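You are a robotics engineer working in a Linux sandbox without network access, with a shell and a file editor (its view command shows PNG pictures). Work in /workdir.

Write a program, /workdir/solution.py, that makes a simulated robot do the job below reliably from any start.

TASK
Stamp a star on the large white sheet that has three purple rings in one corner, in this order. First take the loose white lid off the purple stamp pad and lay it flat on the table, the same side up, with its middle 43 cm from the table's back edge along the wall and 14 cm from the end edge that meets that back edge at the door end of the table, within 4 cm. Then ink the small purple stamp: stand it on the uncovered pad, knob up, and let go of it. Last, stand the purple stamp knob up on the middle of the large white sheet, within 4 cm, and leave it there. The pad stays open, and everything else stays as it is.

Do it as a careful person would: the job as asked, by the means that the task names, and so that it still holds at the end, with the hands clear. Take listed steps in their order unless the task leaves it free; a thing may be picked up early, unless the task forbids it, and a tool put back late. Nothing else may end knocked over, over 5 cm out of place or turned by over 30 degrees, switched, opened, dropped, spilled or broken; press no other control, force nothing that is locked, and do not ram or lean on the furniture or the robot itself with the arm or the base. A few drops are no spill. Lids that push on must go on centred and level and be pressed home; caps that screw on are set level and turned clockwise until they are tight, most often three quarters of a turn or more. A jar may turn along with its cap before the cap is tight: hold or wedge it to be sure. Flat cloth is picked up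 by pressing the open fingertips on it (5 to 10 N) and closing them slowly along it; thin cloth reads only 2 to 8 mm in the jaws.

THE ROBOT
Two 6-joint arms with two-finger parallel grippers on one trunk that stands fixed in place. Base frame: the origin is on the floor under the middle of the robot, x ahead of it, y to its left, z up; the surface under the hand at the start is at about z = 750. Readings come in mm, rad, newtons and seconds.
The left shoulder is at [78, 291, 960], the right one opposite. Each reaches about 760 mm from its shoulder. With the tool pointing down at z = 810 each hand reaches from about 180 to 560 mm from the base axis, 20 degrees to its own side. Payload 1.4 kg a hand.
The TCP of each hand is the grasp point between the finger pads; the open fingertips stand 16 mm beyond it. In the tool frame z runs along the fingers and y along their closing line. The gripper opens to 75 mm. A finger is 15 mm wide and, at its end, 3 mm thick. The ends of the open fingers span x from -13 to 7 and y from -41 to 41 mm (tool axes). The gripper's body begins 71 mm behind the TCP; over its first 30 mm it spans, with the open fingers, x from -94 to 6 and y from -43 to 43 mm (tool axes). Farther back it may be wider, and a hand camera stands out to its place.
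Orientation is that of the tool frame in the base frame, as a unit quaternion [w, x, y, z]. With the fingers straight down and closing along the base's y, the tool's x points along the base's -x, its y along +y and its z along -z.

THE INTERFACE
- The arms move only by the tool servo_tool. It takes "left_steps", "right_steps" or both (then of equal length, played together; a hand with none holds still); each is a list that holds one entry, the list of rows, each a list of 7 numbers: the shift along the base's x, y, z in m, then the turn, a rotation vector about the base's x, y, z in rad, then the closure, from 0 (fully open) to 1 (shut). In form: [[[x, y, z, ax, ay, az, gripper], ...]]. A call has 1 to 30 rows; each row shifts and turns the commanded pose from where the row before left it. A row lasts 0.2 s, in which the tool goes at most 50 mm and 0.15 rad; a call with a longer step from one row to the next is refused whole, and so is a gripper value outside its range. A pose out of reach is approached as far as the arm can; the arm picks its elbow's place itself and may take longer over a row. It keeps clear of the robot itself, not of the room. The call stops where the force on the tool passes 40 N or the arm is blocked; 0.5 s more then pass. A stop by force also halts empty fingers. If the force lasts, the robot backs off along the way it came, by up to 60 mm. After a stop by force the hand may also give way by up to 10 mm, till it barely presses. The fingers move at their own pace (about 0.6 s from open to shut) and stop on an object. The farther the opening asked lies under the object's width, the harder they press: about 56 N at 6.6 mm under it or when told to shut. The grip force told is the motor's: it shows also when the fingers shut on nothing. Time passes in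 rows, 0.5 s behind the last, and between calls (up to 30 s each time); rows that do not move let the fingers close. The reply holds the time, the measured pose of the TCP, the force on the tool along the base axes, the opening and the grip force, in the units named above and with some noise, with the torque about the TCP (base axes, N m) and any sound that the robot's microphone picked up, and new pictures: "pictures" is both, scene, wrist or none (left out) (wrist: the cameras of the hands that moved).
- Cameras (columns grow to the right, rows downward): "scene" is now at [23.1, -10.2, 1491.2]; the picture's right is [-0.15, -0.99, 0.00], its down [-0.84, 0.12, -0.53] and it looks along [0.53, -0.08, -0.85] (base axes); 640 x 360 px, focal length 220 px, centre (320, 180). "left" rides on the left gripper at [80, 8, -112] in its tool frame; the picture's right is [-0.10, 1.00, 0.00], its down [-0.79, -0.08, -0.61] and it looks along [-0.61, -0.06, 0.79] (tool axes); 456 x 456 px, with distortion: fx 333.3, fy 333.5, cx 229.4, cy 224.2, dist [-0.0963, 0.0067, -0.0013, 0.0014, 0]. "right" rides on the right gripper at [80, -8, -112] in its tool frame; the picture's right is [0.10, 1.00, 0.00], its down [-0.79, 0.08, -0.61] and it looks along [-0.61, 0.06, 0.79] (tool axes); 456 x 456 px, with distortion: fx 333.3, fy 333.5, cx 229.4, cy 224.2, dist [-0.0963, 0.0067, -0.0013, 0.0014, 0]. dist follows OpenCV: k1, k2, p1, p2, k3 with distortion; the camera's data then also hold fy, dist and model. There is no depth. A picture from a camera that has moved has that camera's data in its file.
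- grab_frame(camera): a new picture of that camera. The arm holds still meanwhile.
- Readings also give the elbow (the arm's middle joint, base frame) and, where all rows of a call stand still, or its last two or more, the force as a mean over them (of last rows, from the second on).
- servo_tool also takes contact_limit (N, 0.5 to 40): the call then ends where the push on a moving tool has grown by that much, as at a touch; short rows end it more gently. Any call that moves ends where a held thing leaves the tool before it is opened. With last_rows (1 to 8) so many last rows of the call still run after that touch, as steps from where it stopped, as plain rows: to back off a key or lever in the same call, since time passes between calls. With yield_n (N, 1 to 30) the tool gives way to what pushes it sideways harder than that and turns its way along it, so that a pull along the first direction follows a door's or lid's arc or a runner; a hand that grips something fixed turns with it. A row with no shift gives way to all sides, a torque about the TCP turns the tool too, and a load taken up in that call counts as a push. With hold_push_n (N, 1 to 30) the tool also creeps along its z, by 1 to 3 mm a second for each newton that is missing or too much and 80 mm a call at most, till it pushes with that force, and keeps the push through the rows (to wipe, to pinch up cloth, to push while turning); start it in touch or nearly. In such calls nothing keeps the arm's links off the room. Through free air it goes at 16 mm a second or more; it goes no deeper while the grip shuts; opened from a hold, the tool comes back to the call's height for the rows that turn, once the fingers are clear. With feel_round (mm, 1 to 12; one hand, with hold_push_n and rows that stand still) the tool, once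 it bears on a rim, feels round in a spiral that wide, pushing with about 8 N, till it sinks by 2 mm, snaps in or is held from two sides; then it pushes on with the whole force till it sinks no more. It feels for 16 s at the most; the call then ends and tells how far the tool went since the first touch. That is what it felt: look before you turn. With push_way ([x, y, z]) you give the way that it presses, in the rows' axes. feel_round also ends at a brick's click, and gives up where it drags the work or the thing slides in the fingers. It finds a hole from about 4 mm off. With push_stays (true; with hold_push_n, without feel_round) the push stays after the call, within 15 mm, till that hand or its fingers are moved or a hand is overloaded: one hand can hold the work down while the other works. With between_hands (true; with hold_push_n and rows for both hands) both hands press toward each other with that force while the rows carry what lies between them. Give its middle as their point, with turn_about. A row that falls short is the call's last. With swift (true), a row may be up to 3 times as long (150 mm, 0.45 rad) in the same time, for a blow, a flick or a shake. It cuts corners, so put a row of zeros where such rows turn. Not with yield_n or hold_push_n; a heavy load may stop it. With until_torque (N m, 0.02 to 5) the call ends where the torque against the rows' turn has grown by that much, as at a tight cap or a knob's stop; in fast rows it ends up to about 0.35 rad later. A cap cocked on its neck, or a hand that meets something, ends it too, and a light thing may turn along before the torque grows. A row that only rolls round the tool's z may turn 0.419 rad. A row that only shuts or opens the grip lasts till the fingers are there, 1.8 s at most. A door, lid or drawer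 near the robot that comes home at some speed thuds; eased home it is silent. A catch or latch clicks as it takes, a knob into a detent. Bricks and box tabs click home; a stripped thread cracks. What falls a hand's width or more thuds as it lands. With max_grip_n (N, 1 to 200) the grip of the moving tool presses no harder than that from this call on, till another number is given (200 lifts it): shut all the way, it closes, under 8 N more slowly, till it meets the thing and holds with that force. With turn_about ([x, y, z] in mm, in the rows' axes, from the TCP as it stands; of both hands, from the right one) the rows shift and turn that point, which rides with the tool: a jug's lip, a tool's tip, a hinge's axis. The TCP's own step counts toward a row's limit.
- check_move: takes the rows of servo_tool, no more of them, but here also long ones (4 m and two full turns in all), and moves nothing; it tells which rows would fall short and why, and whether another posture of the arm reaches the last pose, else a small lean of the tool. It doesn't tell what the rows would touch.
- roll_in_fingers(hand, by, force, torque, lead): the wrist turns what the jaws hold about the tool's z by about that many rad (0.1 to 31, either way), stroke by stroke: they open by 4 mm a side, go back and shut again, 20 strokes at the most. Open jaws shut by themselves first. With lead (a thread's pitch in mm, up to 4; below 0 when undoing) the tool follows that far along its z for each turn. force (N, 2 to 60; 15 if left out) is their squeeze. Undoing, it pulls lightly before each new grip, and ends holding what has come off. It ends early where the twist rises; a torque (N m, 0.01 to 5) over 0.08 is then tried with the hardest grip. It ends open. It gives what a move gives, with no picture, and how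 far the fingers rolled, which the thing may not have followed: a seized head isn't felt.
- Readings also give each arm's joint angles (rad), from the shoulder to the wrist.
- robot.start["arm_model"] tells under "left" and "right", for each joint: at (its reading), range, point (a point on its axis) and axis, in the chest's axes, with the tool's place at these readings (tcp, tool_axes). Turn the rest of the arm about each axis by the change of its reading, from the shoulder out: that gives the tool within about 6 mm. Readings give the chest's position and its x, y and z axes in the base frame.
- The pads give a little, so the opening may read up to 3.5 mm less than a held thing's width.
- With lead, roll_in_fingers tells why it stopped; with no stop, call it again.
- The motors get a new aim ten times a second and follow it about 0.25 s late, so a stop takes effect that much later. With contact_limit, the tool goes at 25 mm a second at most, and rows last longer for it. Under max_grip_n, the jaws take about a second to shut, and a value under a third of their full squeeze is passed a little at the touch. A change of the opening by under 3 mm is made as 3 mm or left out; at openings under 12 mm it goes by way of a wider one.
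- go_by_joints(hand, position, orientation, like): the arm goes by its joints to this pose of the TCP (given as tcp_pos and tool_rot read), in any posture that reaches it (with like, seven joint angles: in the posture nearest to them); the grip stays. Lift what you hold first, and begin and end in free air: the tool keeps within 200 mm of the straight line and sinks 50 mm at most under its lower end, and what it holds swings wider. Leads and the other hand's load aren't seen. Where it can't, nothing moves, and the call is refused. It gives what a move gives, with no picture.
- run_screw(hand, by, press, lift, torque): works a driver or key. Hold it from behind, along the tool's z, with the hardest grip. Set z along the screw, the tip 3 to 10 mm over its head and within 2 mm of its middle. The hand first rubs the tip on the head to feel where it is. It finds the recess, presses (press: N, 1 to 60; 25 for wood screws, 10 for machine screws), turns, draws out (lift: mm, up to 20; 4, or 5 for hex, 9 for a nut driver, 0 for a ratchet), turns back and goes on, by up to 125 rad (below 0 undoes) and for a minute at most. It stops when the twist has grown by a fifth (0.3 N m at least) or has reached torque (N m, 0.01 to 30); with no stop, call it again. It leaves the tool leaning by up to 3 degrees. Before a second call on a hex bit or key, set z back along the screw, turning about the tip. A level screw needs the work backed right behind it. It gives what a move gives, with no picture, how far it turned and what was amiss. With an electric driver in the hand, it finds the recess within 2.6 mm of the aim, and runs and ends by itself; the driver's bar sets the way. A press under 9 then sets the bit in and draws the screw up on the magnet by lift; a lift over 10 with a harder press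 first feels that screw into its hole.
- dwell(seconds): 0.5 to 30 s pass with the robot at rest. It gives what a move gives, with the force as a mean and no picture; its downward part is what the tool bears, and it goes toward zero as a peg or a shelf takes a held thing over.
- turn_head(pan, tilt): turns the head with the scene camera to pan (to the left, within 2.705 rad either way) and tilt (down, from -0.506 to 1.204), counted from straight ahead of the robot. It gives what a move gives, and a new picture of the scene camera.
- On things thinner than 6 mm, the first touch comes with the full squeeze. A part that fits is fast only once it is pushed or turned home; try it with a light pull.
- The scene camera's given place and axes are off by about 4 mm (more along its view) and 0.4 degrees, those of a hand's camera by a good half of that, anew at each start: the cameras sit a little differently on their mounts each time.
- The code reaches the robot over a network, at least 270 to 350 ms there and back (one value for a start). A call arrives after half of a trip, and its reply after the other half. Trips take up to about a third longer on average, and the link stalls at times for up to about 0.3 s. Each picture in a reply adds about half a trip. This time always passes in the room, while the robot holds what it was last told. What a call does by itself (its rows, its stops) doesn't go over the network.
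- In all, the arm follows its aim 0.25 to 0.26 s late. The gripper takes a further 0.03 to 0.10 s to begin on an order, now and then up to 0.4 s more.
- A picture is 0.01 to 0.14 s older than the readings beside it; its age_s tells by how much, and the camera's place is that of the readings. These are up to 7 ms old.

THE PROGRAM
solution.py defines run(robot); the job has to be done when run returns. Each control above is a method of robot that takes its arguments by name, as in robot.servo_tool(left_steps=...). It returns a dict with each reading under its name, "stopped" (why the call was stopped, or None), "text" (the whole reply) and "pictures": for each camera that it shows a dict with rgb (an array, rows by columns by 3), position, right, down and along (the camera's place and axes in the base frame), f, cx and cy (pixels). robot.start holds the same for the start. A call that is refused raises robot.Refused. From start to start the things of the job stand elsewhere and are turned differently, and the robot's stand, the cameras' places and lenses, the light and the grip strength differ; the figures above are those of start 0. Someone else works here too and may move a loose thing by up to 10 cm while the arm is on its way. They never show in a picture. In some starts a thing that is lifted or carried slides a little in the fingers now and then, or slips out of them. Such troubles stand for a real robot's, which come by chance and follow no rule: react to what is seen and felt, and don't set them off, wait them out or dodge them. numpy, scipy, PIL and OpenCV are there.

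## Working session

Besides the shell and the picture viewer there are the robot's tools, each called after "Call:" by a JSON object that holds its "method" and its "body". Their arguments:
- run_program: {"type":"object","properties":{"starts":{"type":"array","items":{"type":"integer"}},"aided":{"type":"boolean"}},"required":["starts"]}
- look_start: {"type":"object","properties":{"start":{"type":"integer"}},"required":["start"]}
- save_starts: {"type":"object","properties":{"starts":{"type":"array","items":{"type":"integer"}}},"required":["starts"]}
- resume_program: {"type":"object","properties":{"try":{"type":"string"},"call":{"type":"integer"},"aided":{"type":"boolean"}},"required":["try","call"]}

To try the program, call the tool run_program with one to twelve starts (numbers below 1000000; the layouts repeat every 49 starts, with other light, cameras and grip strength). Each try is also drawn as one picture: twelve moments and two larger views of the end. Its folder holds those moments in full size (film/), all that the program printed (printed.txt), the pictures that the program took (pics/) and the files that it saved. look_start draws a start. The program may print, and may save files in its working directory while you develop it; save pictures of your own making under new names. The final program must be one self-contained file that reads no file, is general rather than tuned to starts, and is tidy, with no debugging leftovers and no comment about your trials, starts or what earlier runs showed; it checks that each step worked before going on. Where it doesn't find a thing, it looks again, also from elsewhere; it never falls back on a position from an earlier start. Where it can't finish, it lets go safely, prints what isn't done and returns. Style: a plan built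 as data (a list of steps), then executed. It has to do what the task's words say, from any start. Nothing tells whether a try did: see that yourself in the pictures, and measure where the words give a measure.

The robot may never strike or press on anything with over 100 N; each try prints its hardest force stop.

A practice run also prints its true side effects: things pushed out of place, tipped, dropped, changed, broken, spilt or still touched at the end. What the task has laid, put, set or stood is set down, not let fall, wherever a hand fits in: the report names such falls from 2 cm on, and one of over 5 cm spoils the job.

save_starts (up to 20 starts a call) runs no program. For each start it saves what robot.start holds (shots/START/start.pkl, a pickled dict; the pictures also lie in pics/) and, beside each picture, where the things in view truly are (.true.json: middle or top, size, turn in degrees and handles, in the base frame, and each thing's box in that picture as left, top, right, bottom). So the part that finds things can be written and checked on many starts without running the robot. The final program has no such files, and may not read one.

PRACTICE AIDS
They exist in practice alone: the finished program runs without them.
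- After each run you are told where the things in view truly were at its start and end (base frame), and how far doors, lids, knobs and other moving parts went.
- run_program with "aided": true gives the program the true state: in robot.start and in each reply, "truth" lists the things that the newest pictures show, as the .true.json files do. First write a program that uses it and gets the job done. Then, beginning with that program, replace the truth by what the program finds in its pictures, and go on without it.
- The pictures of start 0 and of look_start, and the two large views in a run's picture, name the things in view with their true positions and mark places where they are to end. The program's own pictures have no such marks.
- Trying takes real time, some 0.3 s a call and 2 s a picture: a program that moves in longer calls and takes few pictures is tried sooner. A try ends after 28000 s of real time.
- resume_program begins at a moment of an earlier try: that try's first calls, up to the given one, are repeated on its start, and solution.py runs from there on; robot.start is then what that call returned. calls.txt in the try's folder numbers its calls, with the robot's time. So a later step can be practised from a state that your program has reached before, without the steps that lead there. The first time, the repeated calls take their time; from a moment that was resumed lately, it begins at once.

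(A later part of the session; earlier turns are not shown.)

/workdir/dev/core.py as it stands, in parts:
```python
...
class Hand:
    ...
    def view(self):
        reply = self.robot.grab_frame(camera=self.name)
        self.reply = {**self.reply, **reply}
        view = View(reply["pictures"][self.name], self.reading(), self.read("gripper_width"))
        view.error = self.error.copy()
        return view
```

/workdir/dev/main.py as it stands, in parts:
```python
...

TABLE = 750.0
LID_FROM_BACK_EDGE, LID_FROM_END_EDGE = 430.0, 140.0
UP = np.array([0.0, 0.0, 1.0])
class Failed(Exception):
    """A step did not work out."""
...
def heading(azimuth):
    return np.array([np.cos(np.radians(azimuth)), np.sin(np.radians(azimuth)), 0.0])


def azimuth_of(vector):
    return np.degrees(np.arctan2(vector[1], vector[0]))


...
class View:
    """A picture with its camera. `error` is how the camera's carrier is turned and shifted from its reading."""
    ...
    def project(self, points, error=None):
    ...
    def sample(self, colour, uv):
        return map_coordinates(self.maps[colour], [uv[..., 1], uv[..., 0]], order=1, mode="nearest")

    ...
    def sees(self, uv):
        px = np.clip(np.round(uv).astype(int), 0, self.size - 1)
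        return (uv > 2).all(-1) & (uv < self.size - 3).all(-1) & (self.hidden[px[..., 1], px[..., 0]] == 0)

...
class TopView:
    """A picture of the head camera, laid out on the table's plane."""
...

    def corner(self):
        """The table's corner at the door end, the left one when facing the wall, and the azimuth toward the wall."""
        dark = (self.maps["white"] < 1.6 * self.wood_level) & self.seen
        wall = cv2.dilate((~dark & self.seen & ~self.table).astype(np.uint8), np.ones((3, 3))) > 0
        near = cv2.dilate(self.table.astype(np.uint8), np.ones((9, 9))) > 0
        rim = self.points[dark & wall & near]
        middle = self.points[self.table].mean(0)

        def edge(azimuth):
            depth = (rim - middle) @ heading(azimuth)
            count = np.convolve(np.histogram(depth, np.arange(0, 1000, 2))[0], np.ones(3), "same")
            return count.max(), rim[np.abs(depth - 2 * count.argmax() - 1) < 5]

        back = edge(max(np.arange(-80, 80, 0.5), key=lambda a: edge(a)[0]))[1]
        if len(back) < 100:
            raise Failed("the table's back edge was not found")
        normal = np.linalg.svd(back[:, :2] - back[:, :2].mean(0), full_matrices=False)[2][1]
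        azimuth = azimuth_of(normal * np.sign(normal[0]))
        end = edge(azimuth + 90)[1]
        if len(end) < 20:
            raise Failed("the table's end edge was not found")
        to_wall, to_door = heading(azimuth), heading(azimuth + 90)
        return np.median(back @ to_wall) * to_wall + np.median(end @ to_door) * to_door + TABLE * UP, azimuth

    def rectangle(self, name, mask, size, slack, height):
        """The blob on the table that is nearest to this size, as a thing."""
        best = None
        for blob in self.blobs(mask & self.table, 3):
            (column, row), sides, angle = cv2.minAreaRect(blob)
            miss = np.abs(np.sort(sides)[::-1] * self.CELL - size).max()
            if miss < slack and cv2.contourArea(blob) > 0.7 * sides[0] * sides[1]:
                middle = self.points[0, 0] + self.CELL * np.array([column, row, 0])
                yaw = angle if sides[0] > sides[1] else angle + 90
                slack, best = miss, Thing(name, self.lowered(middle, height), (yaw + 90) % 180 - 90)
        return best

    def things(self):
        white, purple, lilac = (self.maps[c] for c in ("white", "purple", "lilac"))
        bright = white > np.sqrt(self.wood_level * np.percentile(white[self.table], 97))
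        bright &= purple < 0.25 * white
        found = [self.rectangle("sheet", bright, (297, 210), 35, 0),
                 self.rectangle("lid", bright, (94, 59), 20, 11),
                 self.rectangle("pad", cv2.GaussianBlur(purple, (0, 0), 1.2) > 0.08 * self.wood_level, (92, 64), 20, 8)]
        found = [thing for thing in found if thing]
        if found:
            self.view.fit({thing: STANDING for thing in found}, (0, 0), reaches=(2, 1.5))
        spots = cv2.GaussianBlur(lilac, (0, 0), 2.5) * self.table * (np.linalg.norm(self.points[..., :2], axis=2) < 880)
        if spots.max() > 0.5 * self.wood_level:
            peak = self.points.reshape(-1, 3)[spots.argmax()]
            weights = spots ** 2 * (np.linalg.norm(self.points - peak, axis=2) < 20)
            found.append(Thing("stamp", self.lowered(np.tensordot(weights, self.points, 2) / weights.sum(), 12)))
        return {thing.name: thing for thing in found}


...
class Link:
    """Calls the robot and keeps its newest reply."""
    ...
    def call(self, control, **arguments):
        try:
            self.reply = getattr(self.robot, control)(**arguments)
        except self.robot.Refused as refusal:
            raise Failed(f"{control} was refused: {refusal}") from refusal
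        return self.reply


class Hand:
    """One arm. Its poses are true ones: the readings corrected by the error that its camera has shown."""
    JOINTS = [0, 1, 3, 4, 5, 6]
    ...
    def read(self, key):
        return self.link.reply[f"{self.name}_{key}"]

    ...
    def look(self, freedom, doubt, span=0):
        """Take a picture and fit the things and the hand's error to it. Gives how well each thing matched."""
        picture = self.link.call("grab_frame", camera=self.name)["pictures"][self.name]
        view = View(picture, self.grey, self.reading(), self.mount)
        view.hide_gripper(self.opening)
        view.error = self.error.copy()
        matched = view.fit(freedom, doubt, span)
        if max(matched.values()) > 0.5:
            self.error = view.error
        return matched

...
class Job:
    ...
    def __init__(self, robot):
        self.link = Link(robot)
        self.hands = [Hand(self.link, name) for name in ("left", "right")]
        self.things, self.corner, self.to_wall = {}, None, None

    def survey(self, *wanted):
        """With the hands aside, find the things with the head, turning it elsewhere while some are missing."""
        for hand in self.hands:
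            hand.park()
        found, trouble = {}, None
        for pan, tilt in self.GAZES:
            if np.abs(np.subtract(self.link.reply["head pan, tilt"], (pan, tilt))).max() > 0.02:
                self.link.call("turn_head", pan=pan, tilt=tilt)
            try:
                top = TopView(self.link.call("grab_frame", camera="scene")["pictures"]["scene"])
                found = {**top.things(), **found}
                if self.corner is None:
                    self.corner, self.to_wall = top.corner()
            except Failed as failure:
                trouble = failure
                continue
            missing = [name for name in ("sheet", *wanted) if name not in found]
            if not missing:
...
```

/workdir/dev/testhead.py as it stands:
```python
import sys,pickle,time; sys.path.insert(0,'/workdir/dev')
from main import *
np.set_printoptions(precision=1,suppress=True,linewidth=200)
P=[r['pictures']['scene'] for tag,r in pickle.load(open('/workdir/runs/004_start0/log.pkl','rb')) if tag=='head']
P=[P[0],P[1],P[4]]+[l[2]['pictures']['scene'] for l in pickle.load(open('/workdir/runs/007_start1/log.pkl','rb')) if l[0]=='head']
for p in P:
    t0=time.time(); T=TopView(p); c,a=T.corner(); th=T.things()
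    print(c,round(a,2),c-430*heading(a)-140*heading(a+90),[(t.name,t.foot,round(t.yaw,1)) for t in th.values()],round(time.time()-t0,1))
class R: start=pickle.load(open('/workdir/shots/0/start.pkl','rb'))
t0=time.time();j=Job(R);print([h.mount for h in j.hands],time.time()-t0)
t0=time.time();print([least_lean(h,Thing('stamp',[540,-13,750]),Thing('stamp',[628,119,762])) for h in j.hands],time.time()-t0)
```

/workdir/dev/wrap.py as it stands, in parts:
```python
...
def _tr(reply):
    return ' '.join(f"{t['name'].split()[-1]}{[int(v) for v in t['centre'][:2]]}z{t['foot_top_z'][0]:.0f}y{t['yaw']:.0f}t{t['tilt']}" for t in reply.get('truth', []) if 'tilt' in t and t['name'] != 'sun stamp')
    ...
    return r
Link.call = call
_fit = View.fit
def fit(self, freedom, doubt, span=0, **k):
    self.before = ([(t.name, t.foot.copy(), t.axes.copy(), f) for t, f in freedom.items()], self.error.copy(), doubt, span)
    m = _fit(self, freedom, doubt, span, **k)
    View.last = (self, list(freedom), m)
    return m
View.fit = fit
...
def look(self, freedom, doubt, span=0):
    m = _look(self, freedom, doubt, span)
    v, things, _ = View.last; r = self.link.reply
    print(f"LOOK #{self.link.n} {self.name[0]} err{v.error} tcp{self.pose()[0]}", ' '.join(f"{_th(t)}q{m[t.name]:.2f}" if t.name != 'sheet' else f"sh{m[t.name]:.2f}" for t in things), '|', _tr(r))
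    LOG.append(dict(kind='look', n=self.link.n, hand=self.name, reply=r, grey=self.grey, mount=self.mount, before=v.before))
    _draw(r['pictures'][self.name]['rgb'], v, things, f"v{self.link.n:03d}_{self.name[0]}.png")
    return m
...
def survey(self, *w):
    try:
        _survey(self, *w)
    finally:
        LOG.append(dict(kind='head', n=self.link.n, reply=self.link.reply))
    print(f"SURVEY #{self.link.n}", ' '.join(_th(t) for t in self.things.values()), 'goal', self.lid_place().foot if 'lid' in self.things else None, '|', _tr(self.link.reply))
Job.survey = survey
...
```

View /tmp/a.png

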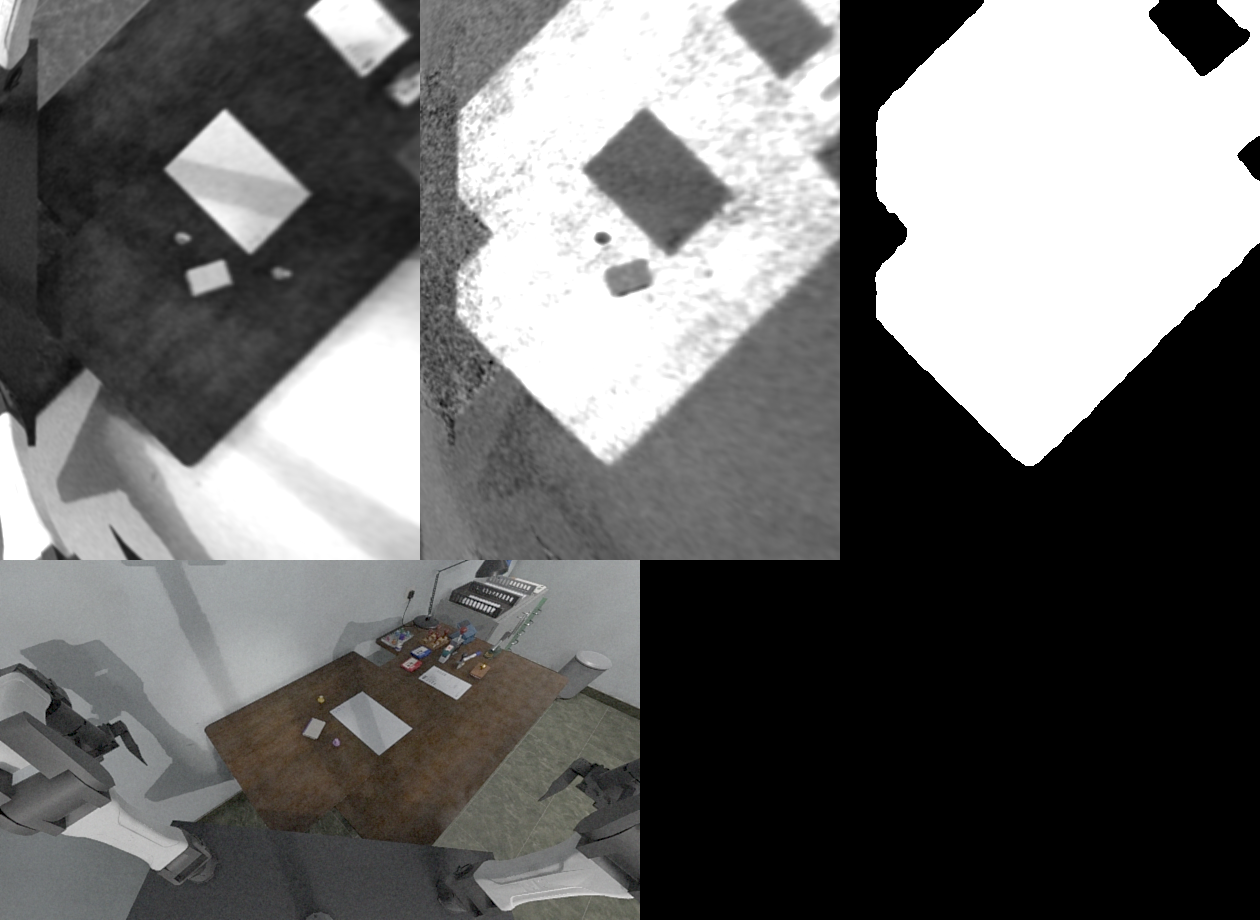

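```bash
cd /workdir; python3 - <<'E'
s=open('dev/main.py').read()
a=s.index('    def corner(self):'); b=s.index('    def rectangle(self')
s=s[:a]+'''    def edge(self, azimuths):
        """Points along the table's longest straight edge against the wall that faces one of these azimuths."""
        rim = self.points[self.rim[:, 0, 1], self.rim[:, 0, 0]]
        middle, best = self.points[self.table].mean(0), ([], None)
        for outward in map(heading, azimuths):
            depth = (rim - middle) @ outward
            count = np.convolve(np.histogram(depth, np.arange(0, 1000, 2))[0], np.ones(3), "same")
            best = max(best, (rim[np.abs(depth - 2 * count.argmax() - 1) < 5], outward), key=lambda b: len(b[0]))
        offsets = np.arange(-20.0, 12.0)
        probes = best[0][:, None] + offsets[:, None] * best[1]
        uv = self.view.project(probes)
        rise = np.gradient(self.view.sample("shade", uv), axis=1)
        clear = self.view.sees(uv).all(1) & (rise.sum(1) > 25)
        if clear.sum() < 20:
            raise Failed("the table's edges were not found")
        return probes[np.arange(len(probes)), rise.argmax(1)][clear]

    def corner(self):
        """The table's corner at the door end, the left one when facing the wall, and the azimuth toward the wall."""
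        back = self.edge(np.arange(-80, 80, 0.5))
        normal = np.linalg.svd(back[:, :2] - back[:, :2].mean(0), full_matrices=False)[2][1]
        azimuth = azimuth_of(normal * np.sign(normal[0]))
        end = self.edge([azimuth + 90])
        to_wall, to_door = heading(azimuth), heading(azimuth + 90)
        return np.median(back @ to_wall) * to_wall + np.median(end @ to_door) * to_door + TABLE * UP, azimuth

'''+s[b:]
open('dev/main.py','w').write(s)
E
python3 dev/testhead.py
```

```text
[570.7 575.5 750. ] 45.39 [368.4 171.1 750. ] [('sheet', array([ 689.7, -147.6,  750. ]), np.float64(45.0)), ('lid', array([614.7,  93. , 750. ]), np.float64(-18.0)), ('stamp', array([545.2,  -6.6, 750. ]), np.float64(0.0))] 0.5
[567.8 575.3 750. ] 45.24 [364.4 171.4 750. ] [('sheet', array([ 686.1, -146.7,  750. ]), np.float64(44.9)), ('lid', array([610.5,  92.9, 750. ]), np.float64(-17.0)), ('stamp', array([541.7,  -5.7, 750. ]), np.float64(0.0))] 0.4
[570.7 575.7 750. ] 45.37 [368.2 171.4 750. ] [('sheet', array([ 689.7, -147.7,  750. ]), np.float64(44.9)), ('lid', array([614.5,  92.9, 750. ]), np.float64(-17.6)), ('stamp', array([545.7,  -6.1, 750. ]), np.float64(0.0))] 0.3Traceback (most recent call last):
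  File "/workdir/dev/testhead.py", line 7, in <module>
    t0=time.time(); T=TopView(p); c,a=T.corner(); th=T.things()
                                      ~~~~~~~~^^
  File "/workdir/dev/main.py", line 311, in corner
    end = self.edge([azimuth + 90])
  File "/workdir/dev/main.py", line 303, in edge
    raise Failed("the table's edges were not found")
main.Failed: the table's edges were not found
```

```bash
cd /workdir; cat > dev/dh.py <<'E'
import sys,pickle,time; sys.path.insert(0,'/workdir/dev')
from main import *
def show(p,name='/tmp/a.png'):
    T=TopView(p)
    print(T.wood_level, np.percentile(T.maps['brown'][T.table],[5,50,95]))
    w=T.maps['white']
    ims=[np.clip(w*2,0,255),np.clip(T.maps['brown']*600+100,0,255),T.table*255]
    im=np.hstack(ims).astype(np.uint8)
    raw=np.clip((p['rgb']/255.)**0.6*255,0,255).astype(np.uint8)[...,::-1]
    out=np.zeros((560+360,1260,3),np.uint8); out[:560]=im[...,None]; out[560:,:640]=raw
    cv2.imwrite(name,out)
if __name__=='__main__':
    P=[l[2]['pictures']['scene'] for l in pickle.load(open('/workdir/runs/007_start1/log.pkl','rb')) if l[0]=='head']
    show(P[0])
E
python3 dev/dh.py
```

```text
20.11649 [-0.02762752  0.2405251   0.34193317]
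```

View /tmp/a.png

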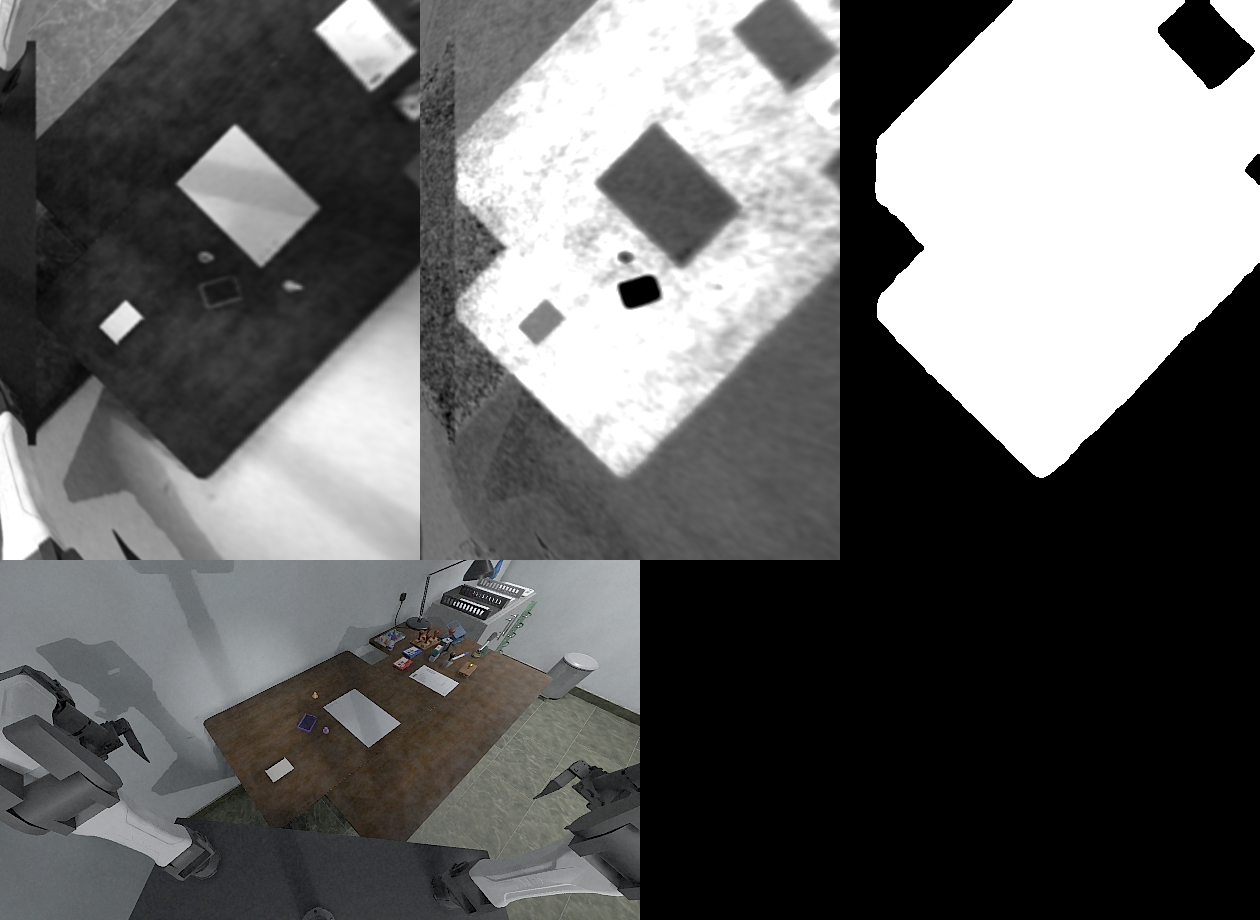

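```bash
cd /workdir; python3 - <<'E'
s=open('dev/main.py').read()
s=s.replace('''        rim = self.points[self.rim[:, 0, 1], self.rim[:, 0, 0]]
''','''        inner = cv2.erode(self.seen.astype(np.uint8), np.ones((7, 7)), borderValue=0)
        rim = np.array([self.points[row, column] for column, row in self.rim[:, 0] if inner[row, column]]).reshape(-1, 3)
''')
open('dev/main.py','w').write(s)
E
python3 dev/testhead.py
```

```text
[570.7 575.5 750. ] 45.39 [368.4 171.1 750. ] [('sheet', array([ 689.7, -147.6,  750. ]), np.float64(45.0)), ('lid', array([614.7,  93. , 750. ]), np.float64(-18.0)), ('stamp', array([545.2,  -6.6, 750. ]), np.float64(0.0))] 0.4
[567.7 575.3 750. ] 45.25 [364.4 171.3 750. ] [('sheet', array([ 686.1, -146.7,  750. ]), np.float64(44.9)), ('lid', array([610.5,  92.9, 750. ]), np.float64(-17.0)), ('stamp', array([541.7,  -5.7, 750. ]), np.float64(0.0))] 0.4
[570.8 575.7 750. ] 45.36 [368.2 171.4 750. ] [('sheet', array([ 689.7, -147.7,  750. ]), np.float64(44.9)), ('lid', array([614.5,  92.9, 750. ]), np.float64(-17.6)), ('stamp', array([545.7,  -6.1, 750. ]), np.float64(0.0))] 0.4
[605.4 606.9 750. ] 44.77 [398.7 204.7 750. ] [('sheet', array([ 718.8, -111.9,  750. ]), np.float64(44.7)), ('lid', array([398.2, 203.1, 750. ]), np.float64(-44.7)), ('pad', array([643. , 127.5, 750. ]), np.float64(-16.4)), ('stamp', array([602.8,  41.2, 750. ]), np.float64(0.0))] 0.4
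[array([ 4. , -0.3, -2. ]), array([-0.7,  3. ,  3.8])] 0.7625672817230225
[30, 56] 0.2888219356536865
```

```bash
cd /workdir; cat dev/main.py dev/wrap.py > solution.py
```

```text
(no output)
```

Call:
{"method": "run_program", "body": {"starts": [0], "aided": true}}

```text
start 0: the program crashed; ended at 11 s after 4 calls; force stops 0; side effects: none; picture: runs/008_start0/film.png
truly, at the start (base frame, mm): stamp pad lid middle [602.0, 84.0, 758.0], turned -19.0 degrees; door end table area top [357.0, 166.0, 750.0], turned -45.0 degrees; star stamp middle [540.0, -13.0, 763.0], turned 171.0 degrees; stamp pad middle [603.0, 85.0, 757.0], turned -19.0 degrees; stamped sheet middle [681.0, -154.0, 750.0], its own corners [[501.0, -184.0, 750.0], [649.0, -333.0, 750.0], [860.0, -124.0, 750.0], [712.0, 25.0, 750.0]], 100% lying open
truly, at the end (base frame, mm): stamp pad lid middle [602.0, 84.0, 758.0], turned -19.0 degrees; door end table area top [357.0, 166.0, 750.0], turned -45.0 degrees; star stamp middle [540.0, -13.0, 763.0], turned 171.0 degrees; stamp pad middle [603.0, 85.0, 757.0], turned -19.0 degrees; stamped sheet middle [681.0, -154.0, 750.0], its own corners [[501.0, -184.0, 750.0], [649.0, -333.0, 750.0], [860.0, -124.0, 750.0], [712.0, 25.0, 750.0]], 100% lying open
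  #1 t4.2 l d[-62.5 359.  -16.7] at[ 228.7  518.7 1000.3] F[-2.5 -4.2 -2.4] w74.9 g0.1 el1.54  
  #2 t8.2 r d[ -84.2 -410.9   45.2] at[ 230.3 -519.8 1000.1] F[-1.8  3.3 -2. ] w74.9 g0.0 el1.54  
SURVEY #4 sheet[ 689.1 -147.9  750. ]y44.9t0 lid[1121.5 -377.1  752.3]y-24.8t0 stamp[544.5  -5.  750. ]y0.0t0 goal [367.2 171.2 750. ] | lid[602, 84]z752y-19t0 stamp[540, -13]z750y171t0 pad[603, 85]z750y-19t0
lay the lid on the table: no hand reaches both the lid and its place
Traceback (most recent call last):
  File "solution.py", line 788, in run
    _run(robot)
    ~~~~^^^^^^^
  File "solution.py", line 732, in run
    if not job.do(step):
           ~~~~~~^^^^^^
  File "solution.py", line 706, in do
    self.survey(step.thing, step.support)
    ~~~~~~~~~~~^^^^^^^^^^^^^^^^^^^^^^^^^^
  File "solution.py", line 780, in survey
    _survey(self, *w)
    ~~~~~~~^^^^^^^^^^
  File "solution.py", line 557, in survey
    if np.abs(np.subtract(self.link.reply["head pan, tilt"], (pan, tilt))).max() > 0.02:
                          ~~~~~~~~~~~~~~~^^^^^^^^^^^^^^^^^^
KeyError: 'head pan, tilt'
```

```bash
cd /workdir; python3 - <<'E'
s=open('dev/main.py').read()
s=s.replace('''        for pan, tilt in self.GAZES:
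            if np.abs(np.subtract(self.link.reply["head pan, tilt"], (pan, tilt))).max() > 0.02:
                self.link.call("turn_head", pan=pan, tilt=tilt)
''','''        for gaze in self.GAZES:
            if gaze != self.gaze:
                self.link.call("turn_head", pan=gaze[0], tilt=gaze[1])
                self.gaze = gaze
''')
s=s.replace("self.things, self.corner, self.to_wall = {}, None, None","self.things, self.corner, self.to_wall, self.gaze = {}, None, None, None")
s=s.replace('''            if miss < slack and cv2.contourArea(blob) > 0.7 * sides[0] * sides[1]:
                middle = self.points[0, 0] + self.CELL * np.array([column, row, 0])
''','''            middle = self.points[0, 0] + self.CELL * np.array([column, row, 0])
            if miss < slack and cv2.contourArea(blob) > 0.7 * sides[0] * sides[1] and np.hypot(*middle[:2]) < WORK_RADIUS:
''')
s=s.replace("axis=2) < 880)","axis=2) < WORK_RADIUS)")
s=s.replace("TABLE = 750.0\n","TABLE, WORK_RADIUS = 750.0, 900.0\n")
open('dev/main.py','w').write(s)
E
cat dev/main.py dev/wrap.py > solution.py
```

```text
(no output)
```

Call:
{"method": "run_program", "body": {"starts": [0], "aided": true}}

```text
start 0: the program crashed; ended at 11 s after 4 calls; force stops 0; side effects: none; picture: runs/009_start0/film.png
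truly, at the start (base frame, mm): stamp pad lid middle [602.0, 84.0, 758.0], turned -19.0 degrees; door end table area top [357.0, 166.0, 750.0], turned -45.0 degrees; star stamp middle [540.0, -13.0, 763.0], turned 171.0 degrees; stamp pad middle [603.0, 85.0, 757.0], turned -19.0 degrees; stamped sheet middle [681.0, -154.0, 750.0], its own corners [[501.0, -184.0, 750.0], [649.0, -333.0, 750.0], [860.0, -124.0, 750.0], [712.0, 25.0, 750.0]], 100% lying open
truly, at the end (base frame, mm): stamp pad lid middle [602.0, 84.0, 758.0], turned -19.0 degrees; door end table area top [357.0, 166.0, 750.0], turned -45.0 degrees; star stamp middle [540.0, -13.0, 763.0], turned 171.0 degrees; stamp pad middle [603.0, 85.0, 757.0], turned -19.0 degrees; stamped sheet middle [681.0, -154.0, 750.0], its own corners [[501.0, -184.0, 750.0], [649.0, -333.0, 750.0], [860.0, -124.0, 750.0], [712.0, 25.0, 750.0]], 100% lying open
  #1 t4.2 l d[-62.5 359.  -16.7] at[ 229.8  518.3 1001.1] F[-3.  -5.  -2.8] w74.9 g0.1 el1.54  
  #2 t8.3 r d[ -84.2 -410.9   45.2] at[ 230.9 -518.7  999.8] F[-2.5  4.1 -2.4] w74.9 g0.0 el1.55  
SURVEY #4 sheet[ 689.1 -147.7  750. ]y44.9t0 lid[613.3  92.8 752.3]y-18.3t0 stamp[544.3  -5.1 750. ]y0.0t0 goal [367.6 171.1 750. ] | lid[602, 84]z752y-19t0 stamp[540, -13]z750y171t0 pad[603, 85]z750y-19t0
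Traceback (most recent call last):
  File "solution.py", line 789, in run
    _run(robot)
    ~~~~^^^^^^^
  File "solution.py", line 733, in run
    if not job.do(step):
           ~~~~~~^^^^^^
  File "solution.py", line 709, in do
    self.bring(step)
    ~~~~~~~~~~^^^^^^
  File "solution.py", line 650, in bring
    lean = self.pick(hand, thing, target)
  File "solution.py", line 612, in pick
    hand.move(p + 85 * UP - 35 * heading(hand.bearing(p)), R)
    ~~~~~~~~~^^^^^^^^^^^^^^^^^^^^^^^^^^^^^^^^^^^^^^^^^^^^^^^^
  File "solution.py", line 440, in move
    (p, R), (p0, R0) = self.as_read(p, R), self.reading()
                                           ~~~~~~~~~~~~^^
  File "solution.py", line 393, in reading
    w, x, y, z = self.read("tool_rot")
                 ~~~~~~~~~^^^^^^^^^^^^
  File "solution.py", line 381, in read
    return self.link.reply[f"{self.name}_{key}"]
           ~~~~~~~~~~~~~~~^^^^^^^^^^^^^^^^^^^^^^
KeyError: 'left_tool_rot'
```

```bash
cd /workdir; python3 - <<'E'
import pickle
L=pickle.load(open('runs/009_start0/log.pkl','rb'))
r=L[0]['reply']; print(r.keys()); print(r['text']); print({k:v for k,v in r['pictures']['scene'].items() if k!='rgb'})
L=pickle.load(open('runs/007_start1/log.pkl','rb'))
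for l in L[:3]:
    print([type(x) for x in l]); 
    for x in l:
        if isinstance(x,dict): print(x.keys())
E
cat runs/009_start0/calls.txt; grep -n "grab_frame\|pictures" dev/base.py dev/core.py
```

```text
dict_keys(['stopped', 'text', 'taken', 'truth', 'pictures'])
taken
{'position': array([  29.5,   11.3, 1499.1]), 'right': array([ 0.1483, -0.9889,  0.    ]), 'down': array([-0.7747, -0.1162, -0.6215]), 'along': array([ 0.6147,  0.0922, -0.7834]), 'f': 220.3, 'cx': 320.0, 'cy': 180.0, 'age_s': 0.026}
[<class 'str'>, <class 'str'>, <class 'dict'>, <class 'numpy.ndarray'>, <class 'list'>]
dict_keys(['stopped', 'text', 't', 'left_tcp_pos', 'left_tool_rot', 'left_contact_force', 'left_mean force', 'left_ft_torque', 'left_gripper_width', 'left_grasp_force', 'left_joint angles', 'left_elbow', 'right_tcp_pos', 'right_tool_rot', 'right_contact_force', 'right_mean force', 'right_ft_torque', 'right_gripper_width', 'right_grasp_force', 'right_joint angles', 'right_elbow', "left joints allow a turn about the tool's z of", 'chest position', 'chest axes', 'head pan, tilt', 'truth', 'pictures', 'taken'])
[<class 'str'>, <class 'str'>, <class 'dict'>, <class 'numpy.ndarray'>, <class 'list'>]
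dict_keys(['stopped', 'text', 't', 'left_tcp_pos', 'left_tool_rot', 'left_contact_force', 'left_mean force', 'left_ft_torque', 'left_gripper_width', 'left_grasp_force', 'left_joint angles', 'left_elbow', 'right_tcp_pos', 'right_tool_rot', 'right_contact_force', 'right_mean force', 'right_ft_torque', 'right_gripper_width', 'right_grasp_force', 'right_joint angles', 'right_elbow', "left joints allow a turn about the tool's z of", 'chest position', 'chest axes', 'head pan, tilt', 'truth', 'pictures', 'taken'])
[<class 'str'>, <class 'str'>, <class 'dict'>, <class 'numpy.ndarray'>, <class 'list'>]
dict_keys(['stopped', 'text', 't', 'left_tcp_pos', 'left_tool_rot', 'left_contact_force', 'left_mean force', 'left_ft_torque', 'left_gripper_width', 'left_grasp_force', 'left_joint angles', 'left_elbow', 'right_tcp_pos', 'right_tool_rot', 'right_contact_force', 'right_mean force', 'right_ft_torque', 'right_gripper_width', 'right_grasp_force', 'right_joint angles', 'right_elbow', "left joints allow a turn about the tool's z of", 'chest position', 'chest axes', 'head pan, tilt', 'truth', 'pictures', 'taken'])
1 4.2 s servo_tool
2 8.3 s servo_tool
3 9.8 s turn_head
4 10.3 s grab_frame
dev/core.py:261:        reply = self.robot.grab_frame(camera=self.name)
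dev/core.py:263:        view = View(reply["pictures"][self.name], self.reading(), self.read("gripper_width"))
```

```bash
cd /workdir; python3 - <<'E'
s=open('dev/main.py').read()
s=s.replace('''            raise Failed(f"{control} was refused: {refusal}") from refusal
        return self.reply
''','''            raise Failed(f"{control} was refused: {refusal}") from refusal
        return self.reply

    def picture(self, camera):
        return self.robot.grab_frame(camera=camera)["pictures"][camera]
''')
s=s.replace('''        picture = self.link.call("grab_frame", camera=self.name)["pictures"][self.name]
        view = View(picture, self.grey''','''        view = View(self.link.picture(self.name), self.grey''')
s=s.replace('''TopView(self.link.call("grab_frame", camera="scene")["pictures"]["scene"])''','''TopView(self.link.picture("scene"))''')
open('dev/main.py','w').write(s)
s=open('dev/wrap.py').read()
s=s.replace("Link.call = call\n","""Link.call = call
def picture(self, camera):
    self.shot = self.robot.grab_frame(camera=camera)
    self.n = getattr(self, 'n', 0) + 1
    return self.shot['pictures'][camera]
Link.picture = picture
""")
s=s.replace("v, things, _ = View.last; r = self.link.reply","v, things, _ = View.last; r = {**self.link.reply, **self.link.shot}")
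s=s.replace("n=self.link.n, reply=self.link.reply))","n=self.link.n, reply=self.link.shot))").replace("'|', _tr(self.link.reply))","'|', _tr(self.link.shot))")
open('dev/wrap.py','w').write(s)
E
cat dev/main.py dev/wrap.py > solution.py
```

```text
(no output)
```

Call:
{"method": "run_program", "body": {"starts": [0], "aided": true}}

```text
start 0: the program ran to its end; ended at 388 s after 218 calls; force stops 0; side effects: none; picture: runs/010_start0/film.png
truly, at the start (base frame, mm): stamp pad lid middle [602.0, 84.0, 758.0], turned -19.0 degrees; door end table area top [357.0, 166.0, 750.0], turned -45.0 degrees; star stamp middle [540.0, -13.0, 763.0], turned 171.0 degrees; stamp pad middle [603.0, 85.0, 757.0], turned -19.0 degrees; stamped sheet middle [681.0, -154.0, 750.0], its own corners [[501.0, -184.0, 750.0], [649.0, -333.0, 750.0], [860.0, -124.0, 750.0], [712.0, 25.0, 750.0]], 100% lying open
truly, at the end (base frame, mm): stamp pad lid middle [364.0, 167.0, 756.0], turned -46.0 degrees; door end table area top [357.0, 166.0, 750.0], turned -45.0 degrees; star stamp middle [684.0, -170.0, 764.0], turned 157.0 degrees; stamp pad middle [606.0, 84.0, 757.0], turned -19.0 degrees; stamped sheet middle [673.0, -166.0, 750.0], its own corners [[494.0, -197.0, 750.0], [642.0, -346.0, 750.0], [853.0, -136.0, 750.0], [705.0, 13.0, 750.0]], 100% lying open
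.2 0.4 1.9] w12.0 g21.5 el0.96  
  #198 t354.8 r d[ 0.  0. -2.] at[ 674.8 -172.1  784.2] F[-1.4  0.2  1.8] w12.0 g21.5 el0.96  
  #199 t356.3 r d[ 0.  0. -2.] at[ 675.  -172.1  781.6] F[-2.4 -0.2  2.1] w12.0 g21.7 el0.96  
  #200 t357.7 r d[ 0.  0. -2.] at[ 675.2 -172.2  779.5] F[-1.7 -0.2  2.3] w12.0 g21.0 el0.96  
  #201 t359.1 r d[ 0.  0. -2.] at[ 675.9 -171.9  779.3] F[-2.2 -0.5  1.9] w12.0 g21.1 el0.96  
  #202 t360.5 r d[ 0.  0. -2.] at[ 677.4 -171.4  779.1] F[-1.7 -0.1  2.5] w12.0 g21.6 el0.96  
  #203 t362.0 r d[ 0.  0. -2.] at[ 677.5 -171.3  778.9] F[-0.2  0.1  3.2] w12.0 g21.7 el0.96  
  #204 t363.4 r d[ 0.  0. -2.] at[ 677.6 -171.3  778.8] F[-1.7 -0.2  3.5] w12.0 g21.8 el0.96  
  #205 t364.8 r d[ 0.  0. -2.] at[ 678.1 -171.4  778.8] F[-2.8 -0.4  3.3] w12.0 g21.4 el0.96  
  #206 t366.3 r d[ 0.  0. -2.] at[ 678.3 -171.5  778.6] F[-6.9 -1.3  4.6] w12.0 g21.2 el0.96  
  #207 t367.7 r d[ 0.  0. -2.] at[ 680.  -171.3  778.8] F[-2.3 -0.2  4.2] w12.0 g21.2 el0.96  
  #208 t369.1 r d[ 0.  0. -2.] at[ 680.3 -171.2  778.6] F[-2.9 -0.5  5.1] w12.0 g21.5 el0.97  
  #209 t370.6 r d[ 0.  0. -2.] at[ 680.5 -171.1  778.4] F[-6.  -1.   5.5] w12.0 g21.8 el0.97  
  #210 t372.0 r d[ 0.   0.  14.3] at[ 680.5 -170.9  779.1] F[-3.2 -0.6  1.2] w12.0 g21.4 el0.96  
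  #211 t374.7 r d[0. 0. 0.] at[ 682.6 -169.8  780.9] F[0.  0.  0.1] w52.1 g0.0 el0.96  
  #212 t376.7 r d[ 0.  0. 25.] at[ 667.1 -173.9  774.5] F[-1.1 -0.  -2.4] w52.1 g0.1 el0.95  
  #213 t378.9 r d[15.5  4.1 31.4] at[ 684.7 -169.2  810.7] F[ 5.1  1.1 -1.4] w52.1 g0.0 el0.93  
  #214 t381.1 r d[-16.1  -3.5  55. ] at[ 673.  -171.6  868.9] F[ 5.4  0.8 -0.8] w52.1 g0.0 el0.99  
LOOK #215 r err[ 0.4  1.1  2.2 -1.3 -0.3 -0.2] tcp[ 673.8 -171.6  869.9] sh1.00 stamp[ 691.9 -168.   750. ]y-1.0t0q1.00 | lid[364, 167]z750y-46t0 stamp[684, -170]z750y157t0 pad[606, 84]z750y-19t0
  #216 t386.8 r d[-443.7 -347.3  130.9] at[ 230.  -517.2 1009.5] F[-2.1  4.1 -2.9] w74.9 g0.0 el1.53  
SURVEY #217 sheet[ 681.8 -159.9  750. ]y45.1t0 lid[369.6 174.7 750. ]y-45.2t0 pad[616.4  92.2 750. ]y-21.0t0 stamp[593.7 126.  750. ]y0.0t0 goal [367.4 171.2 750. ] | lid[364, 167]z750y-46t0 stamp[684, -170]z750y157t0 pad[606, 84]z750y-19t0
stand the stamp on the sheet: the stamp is not in its place
SURVEY #218 sheet[ 681.8 -159.9  750. ]y45.1t0 lid[369.5 174.6 750. ]y-45.4t0 pad[615.8  92.6 750. ]y-20.1t0 stamp[ 691.5 -161.9  750. ]y0.0t0 goal [367.4 171.2 750. ] | lid[364, 167]z750y-46t0 stamp[684, -170]z750y157t0 pad[606, 84]z750y-19t0
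Done.
```

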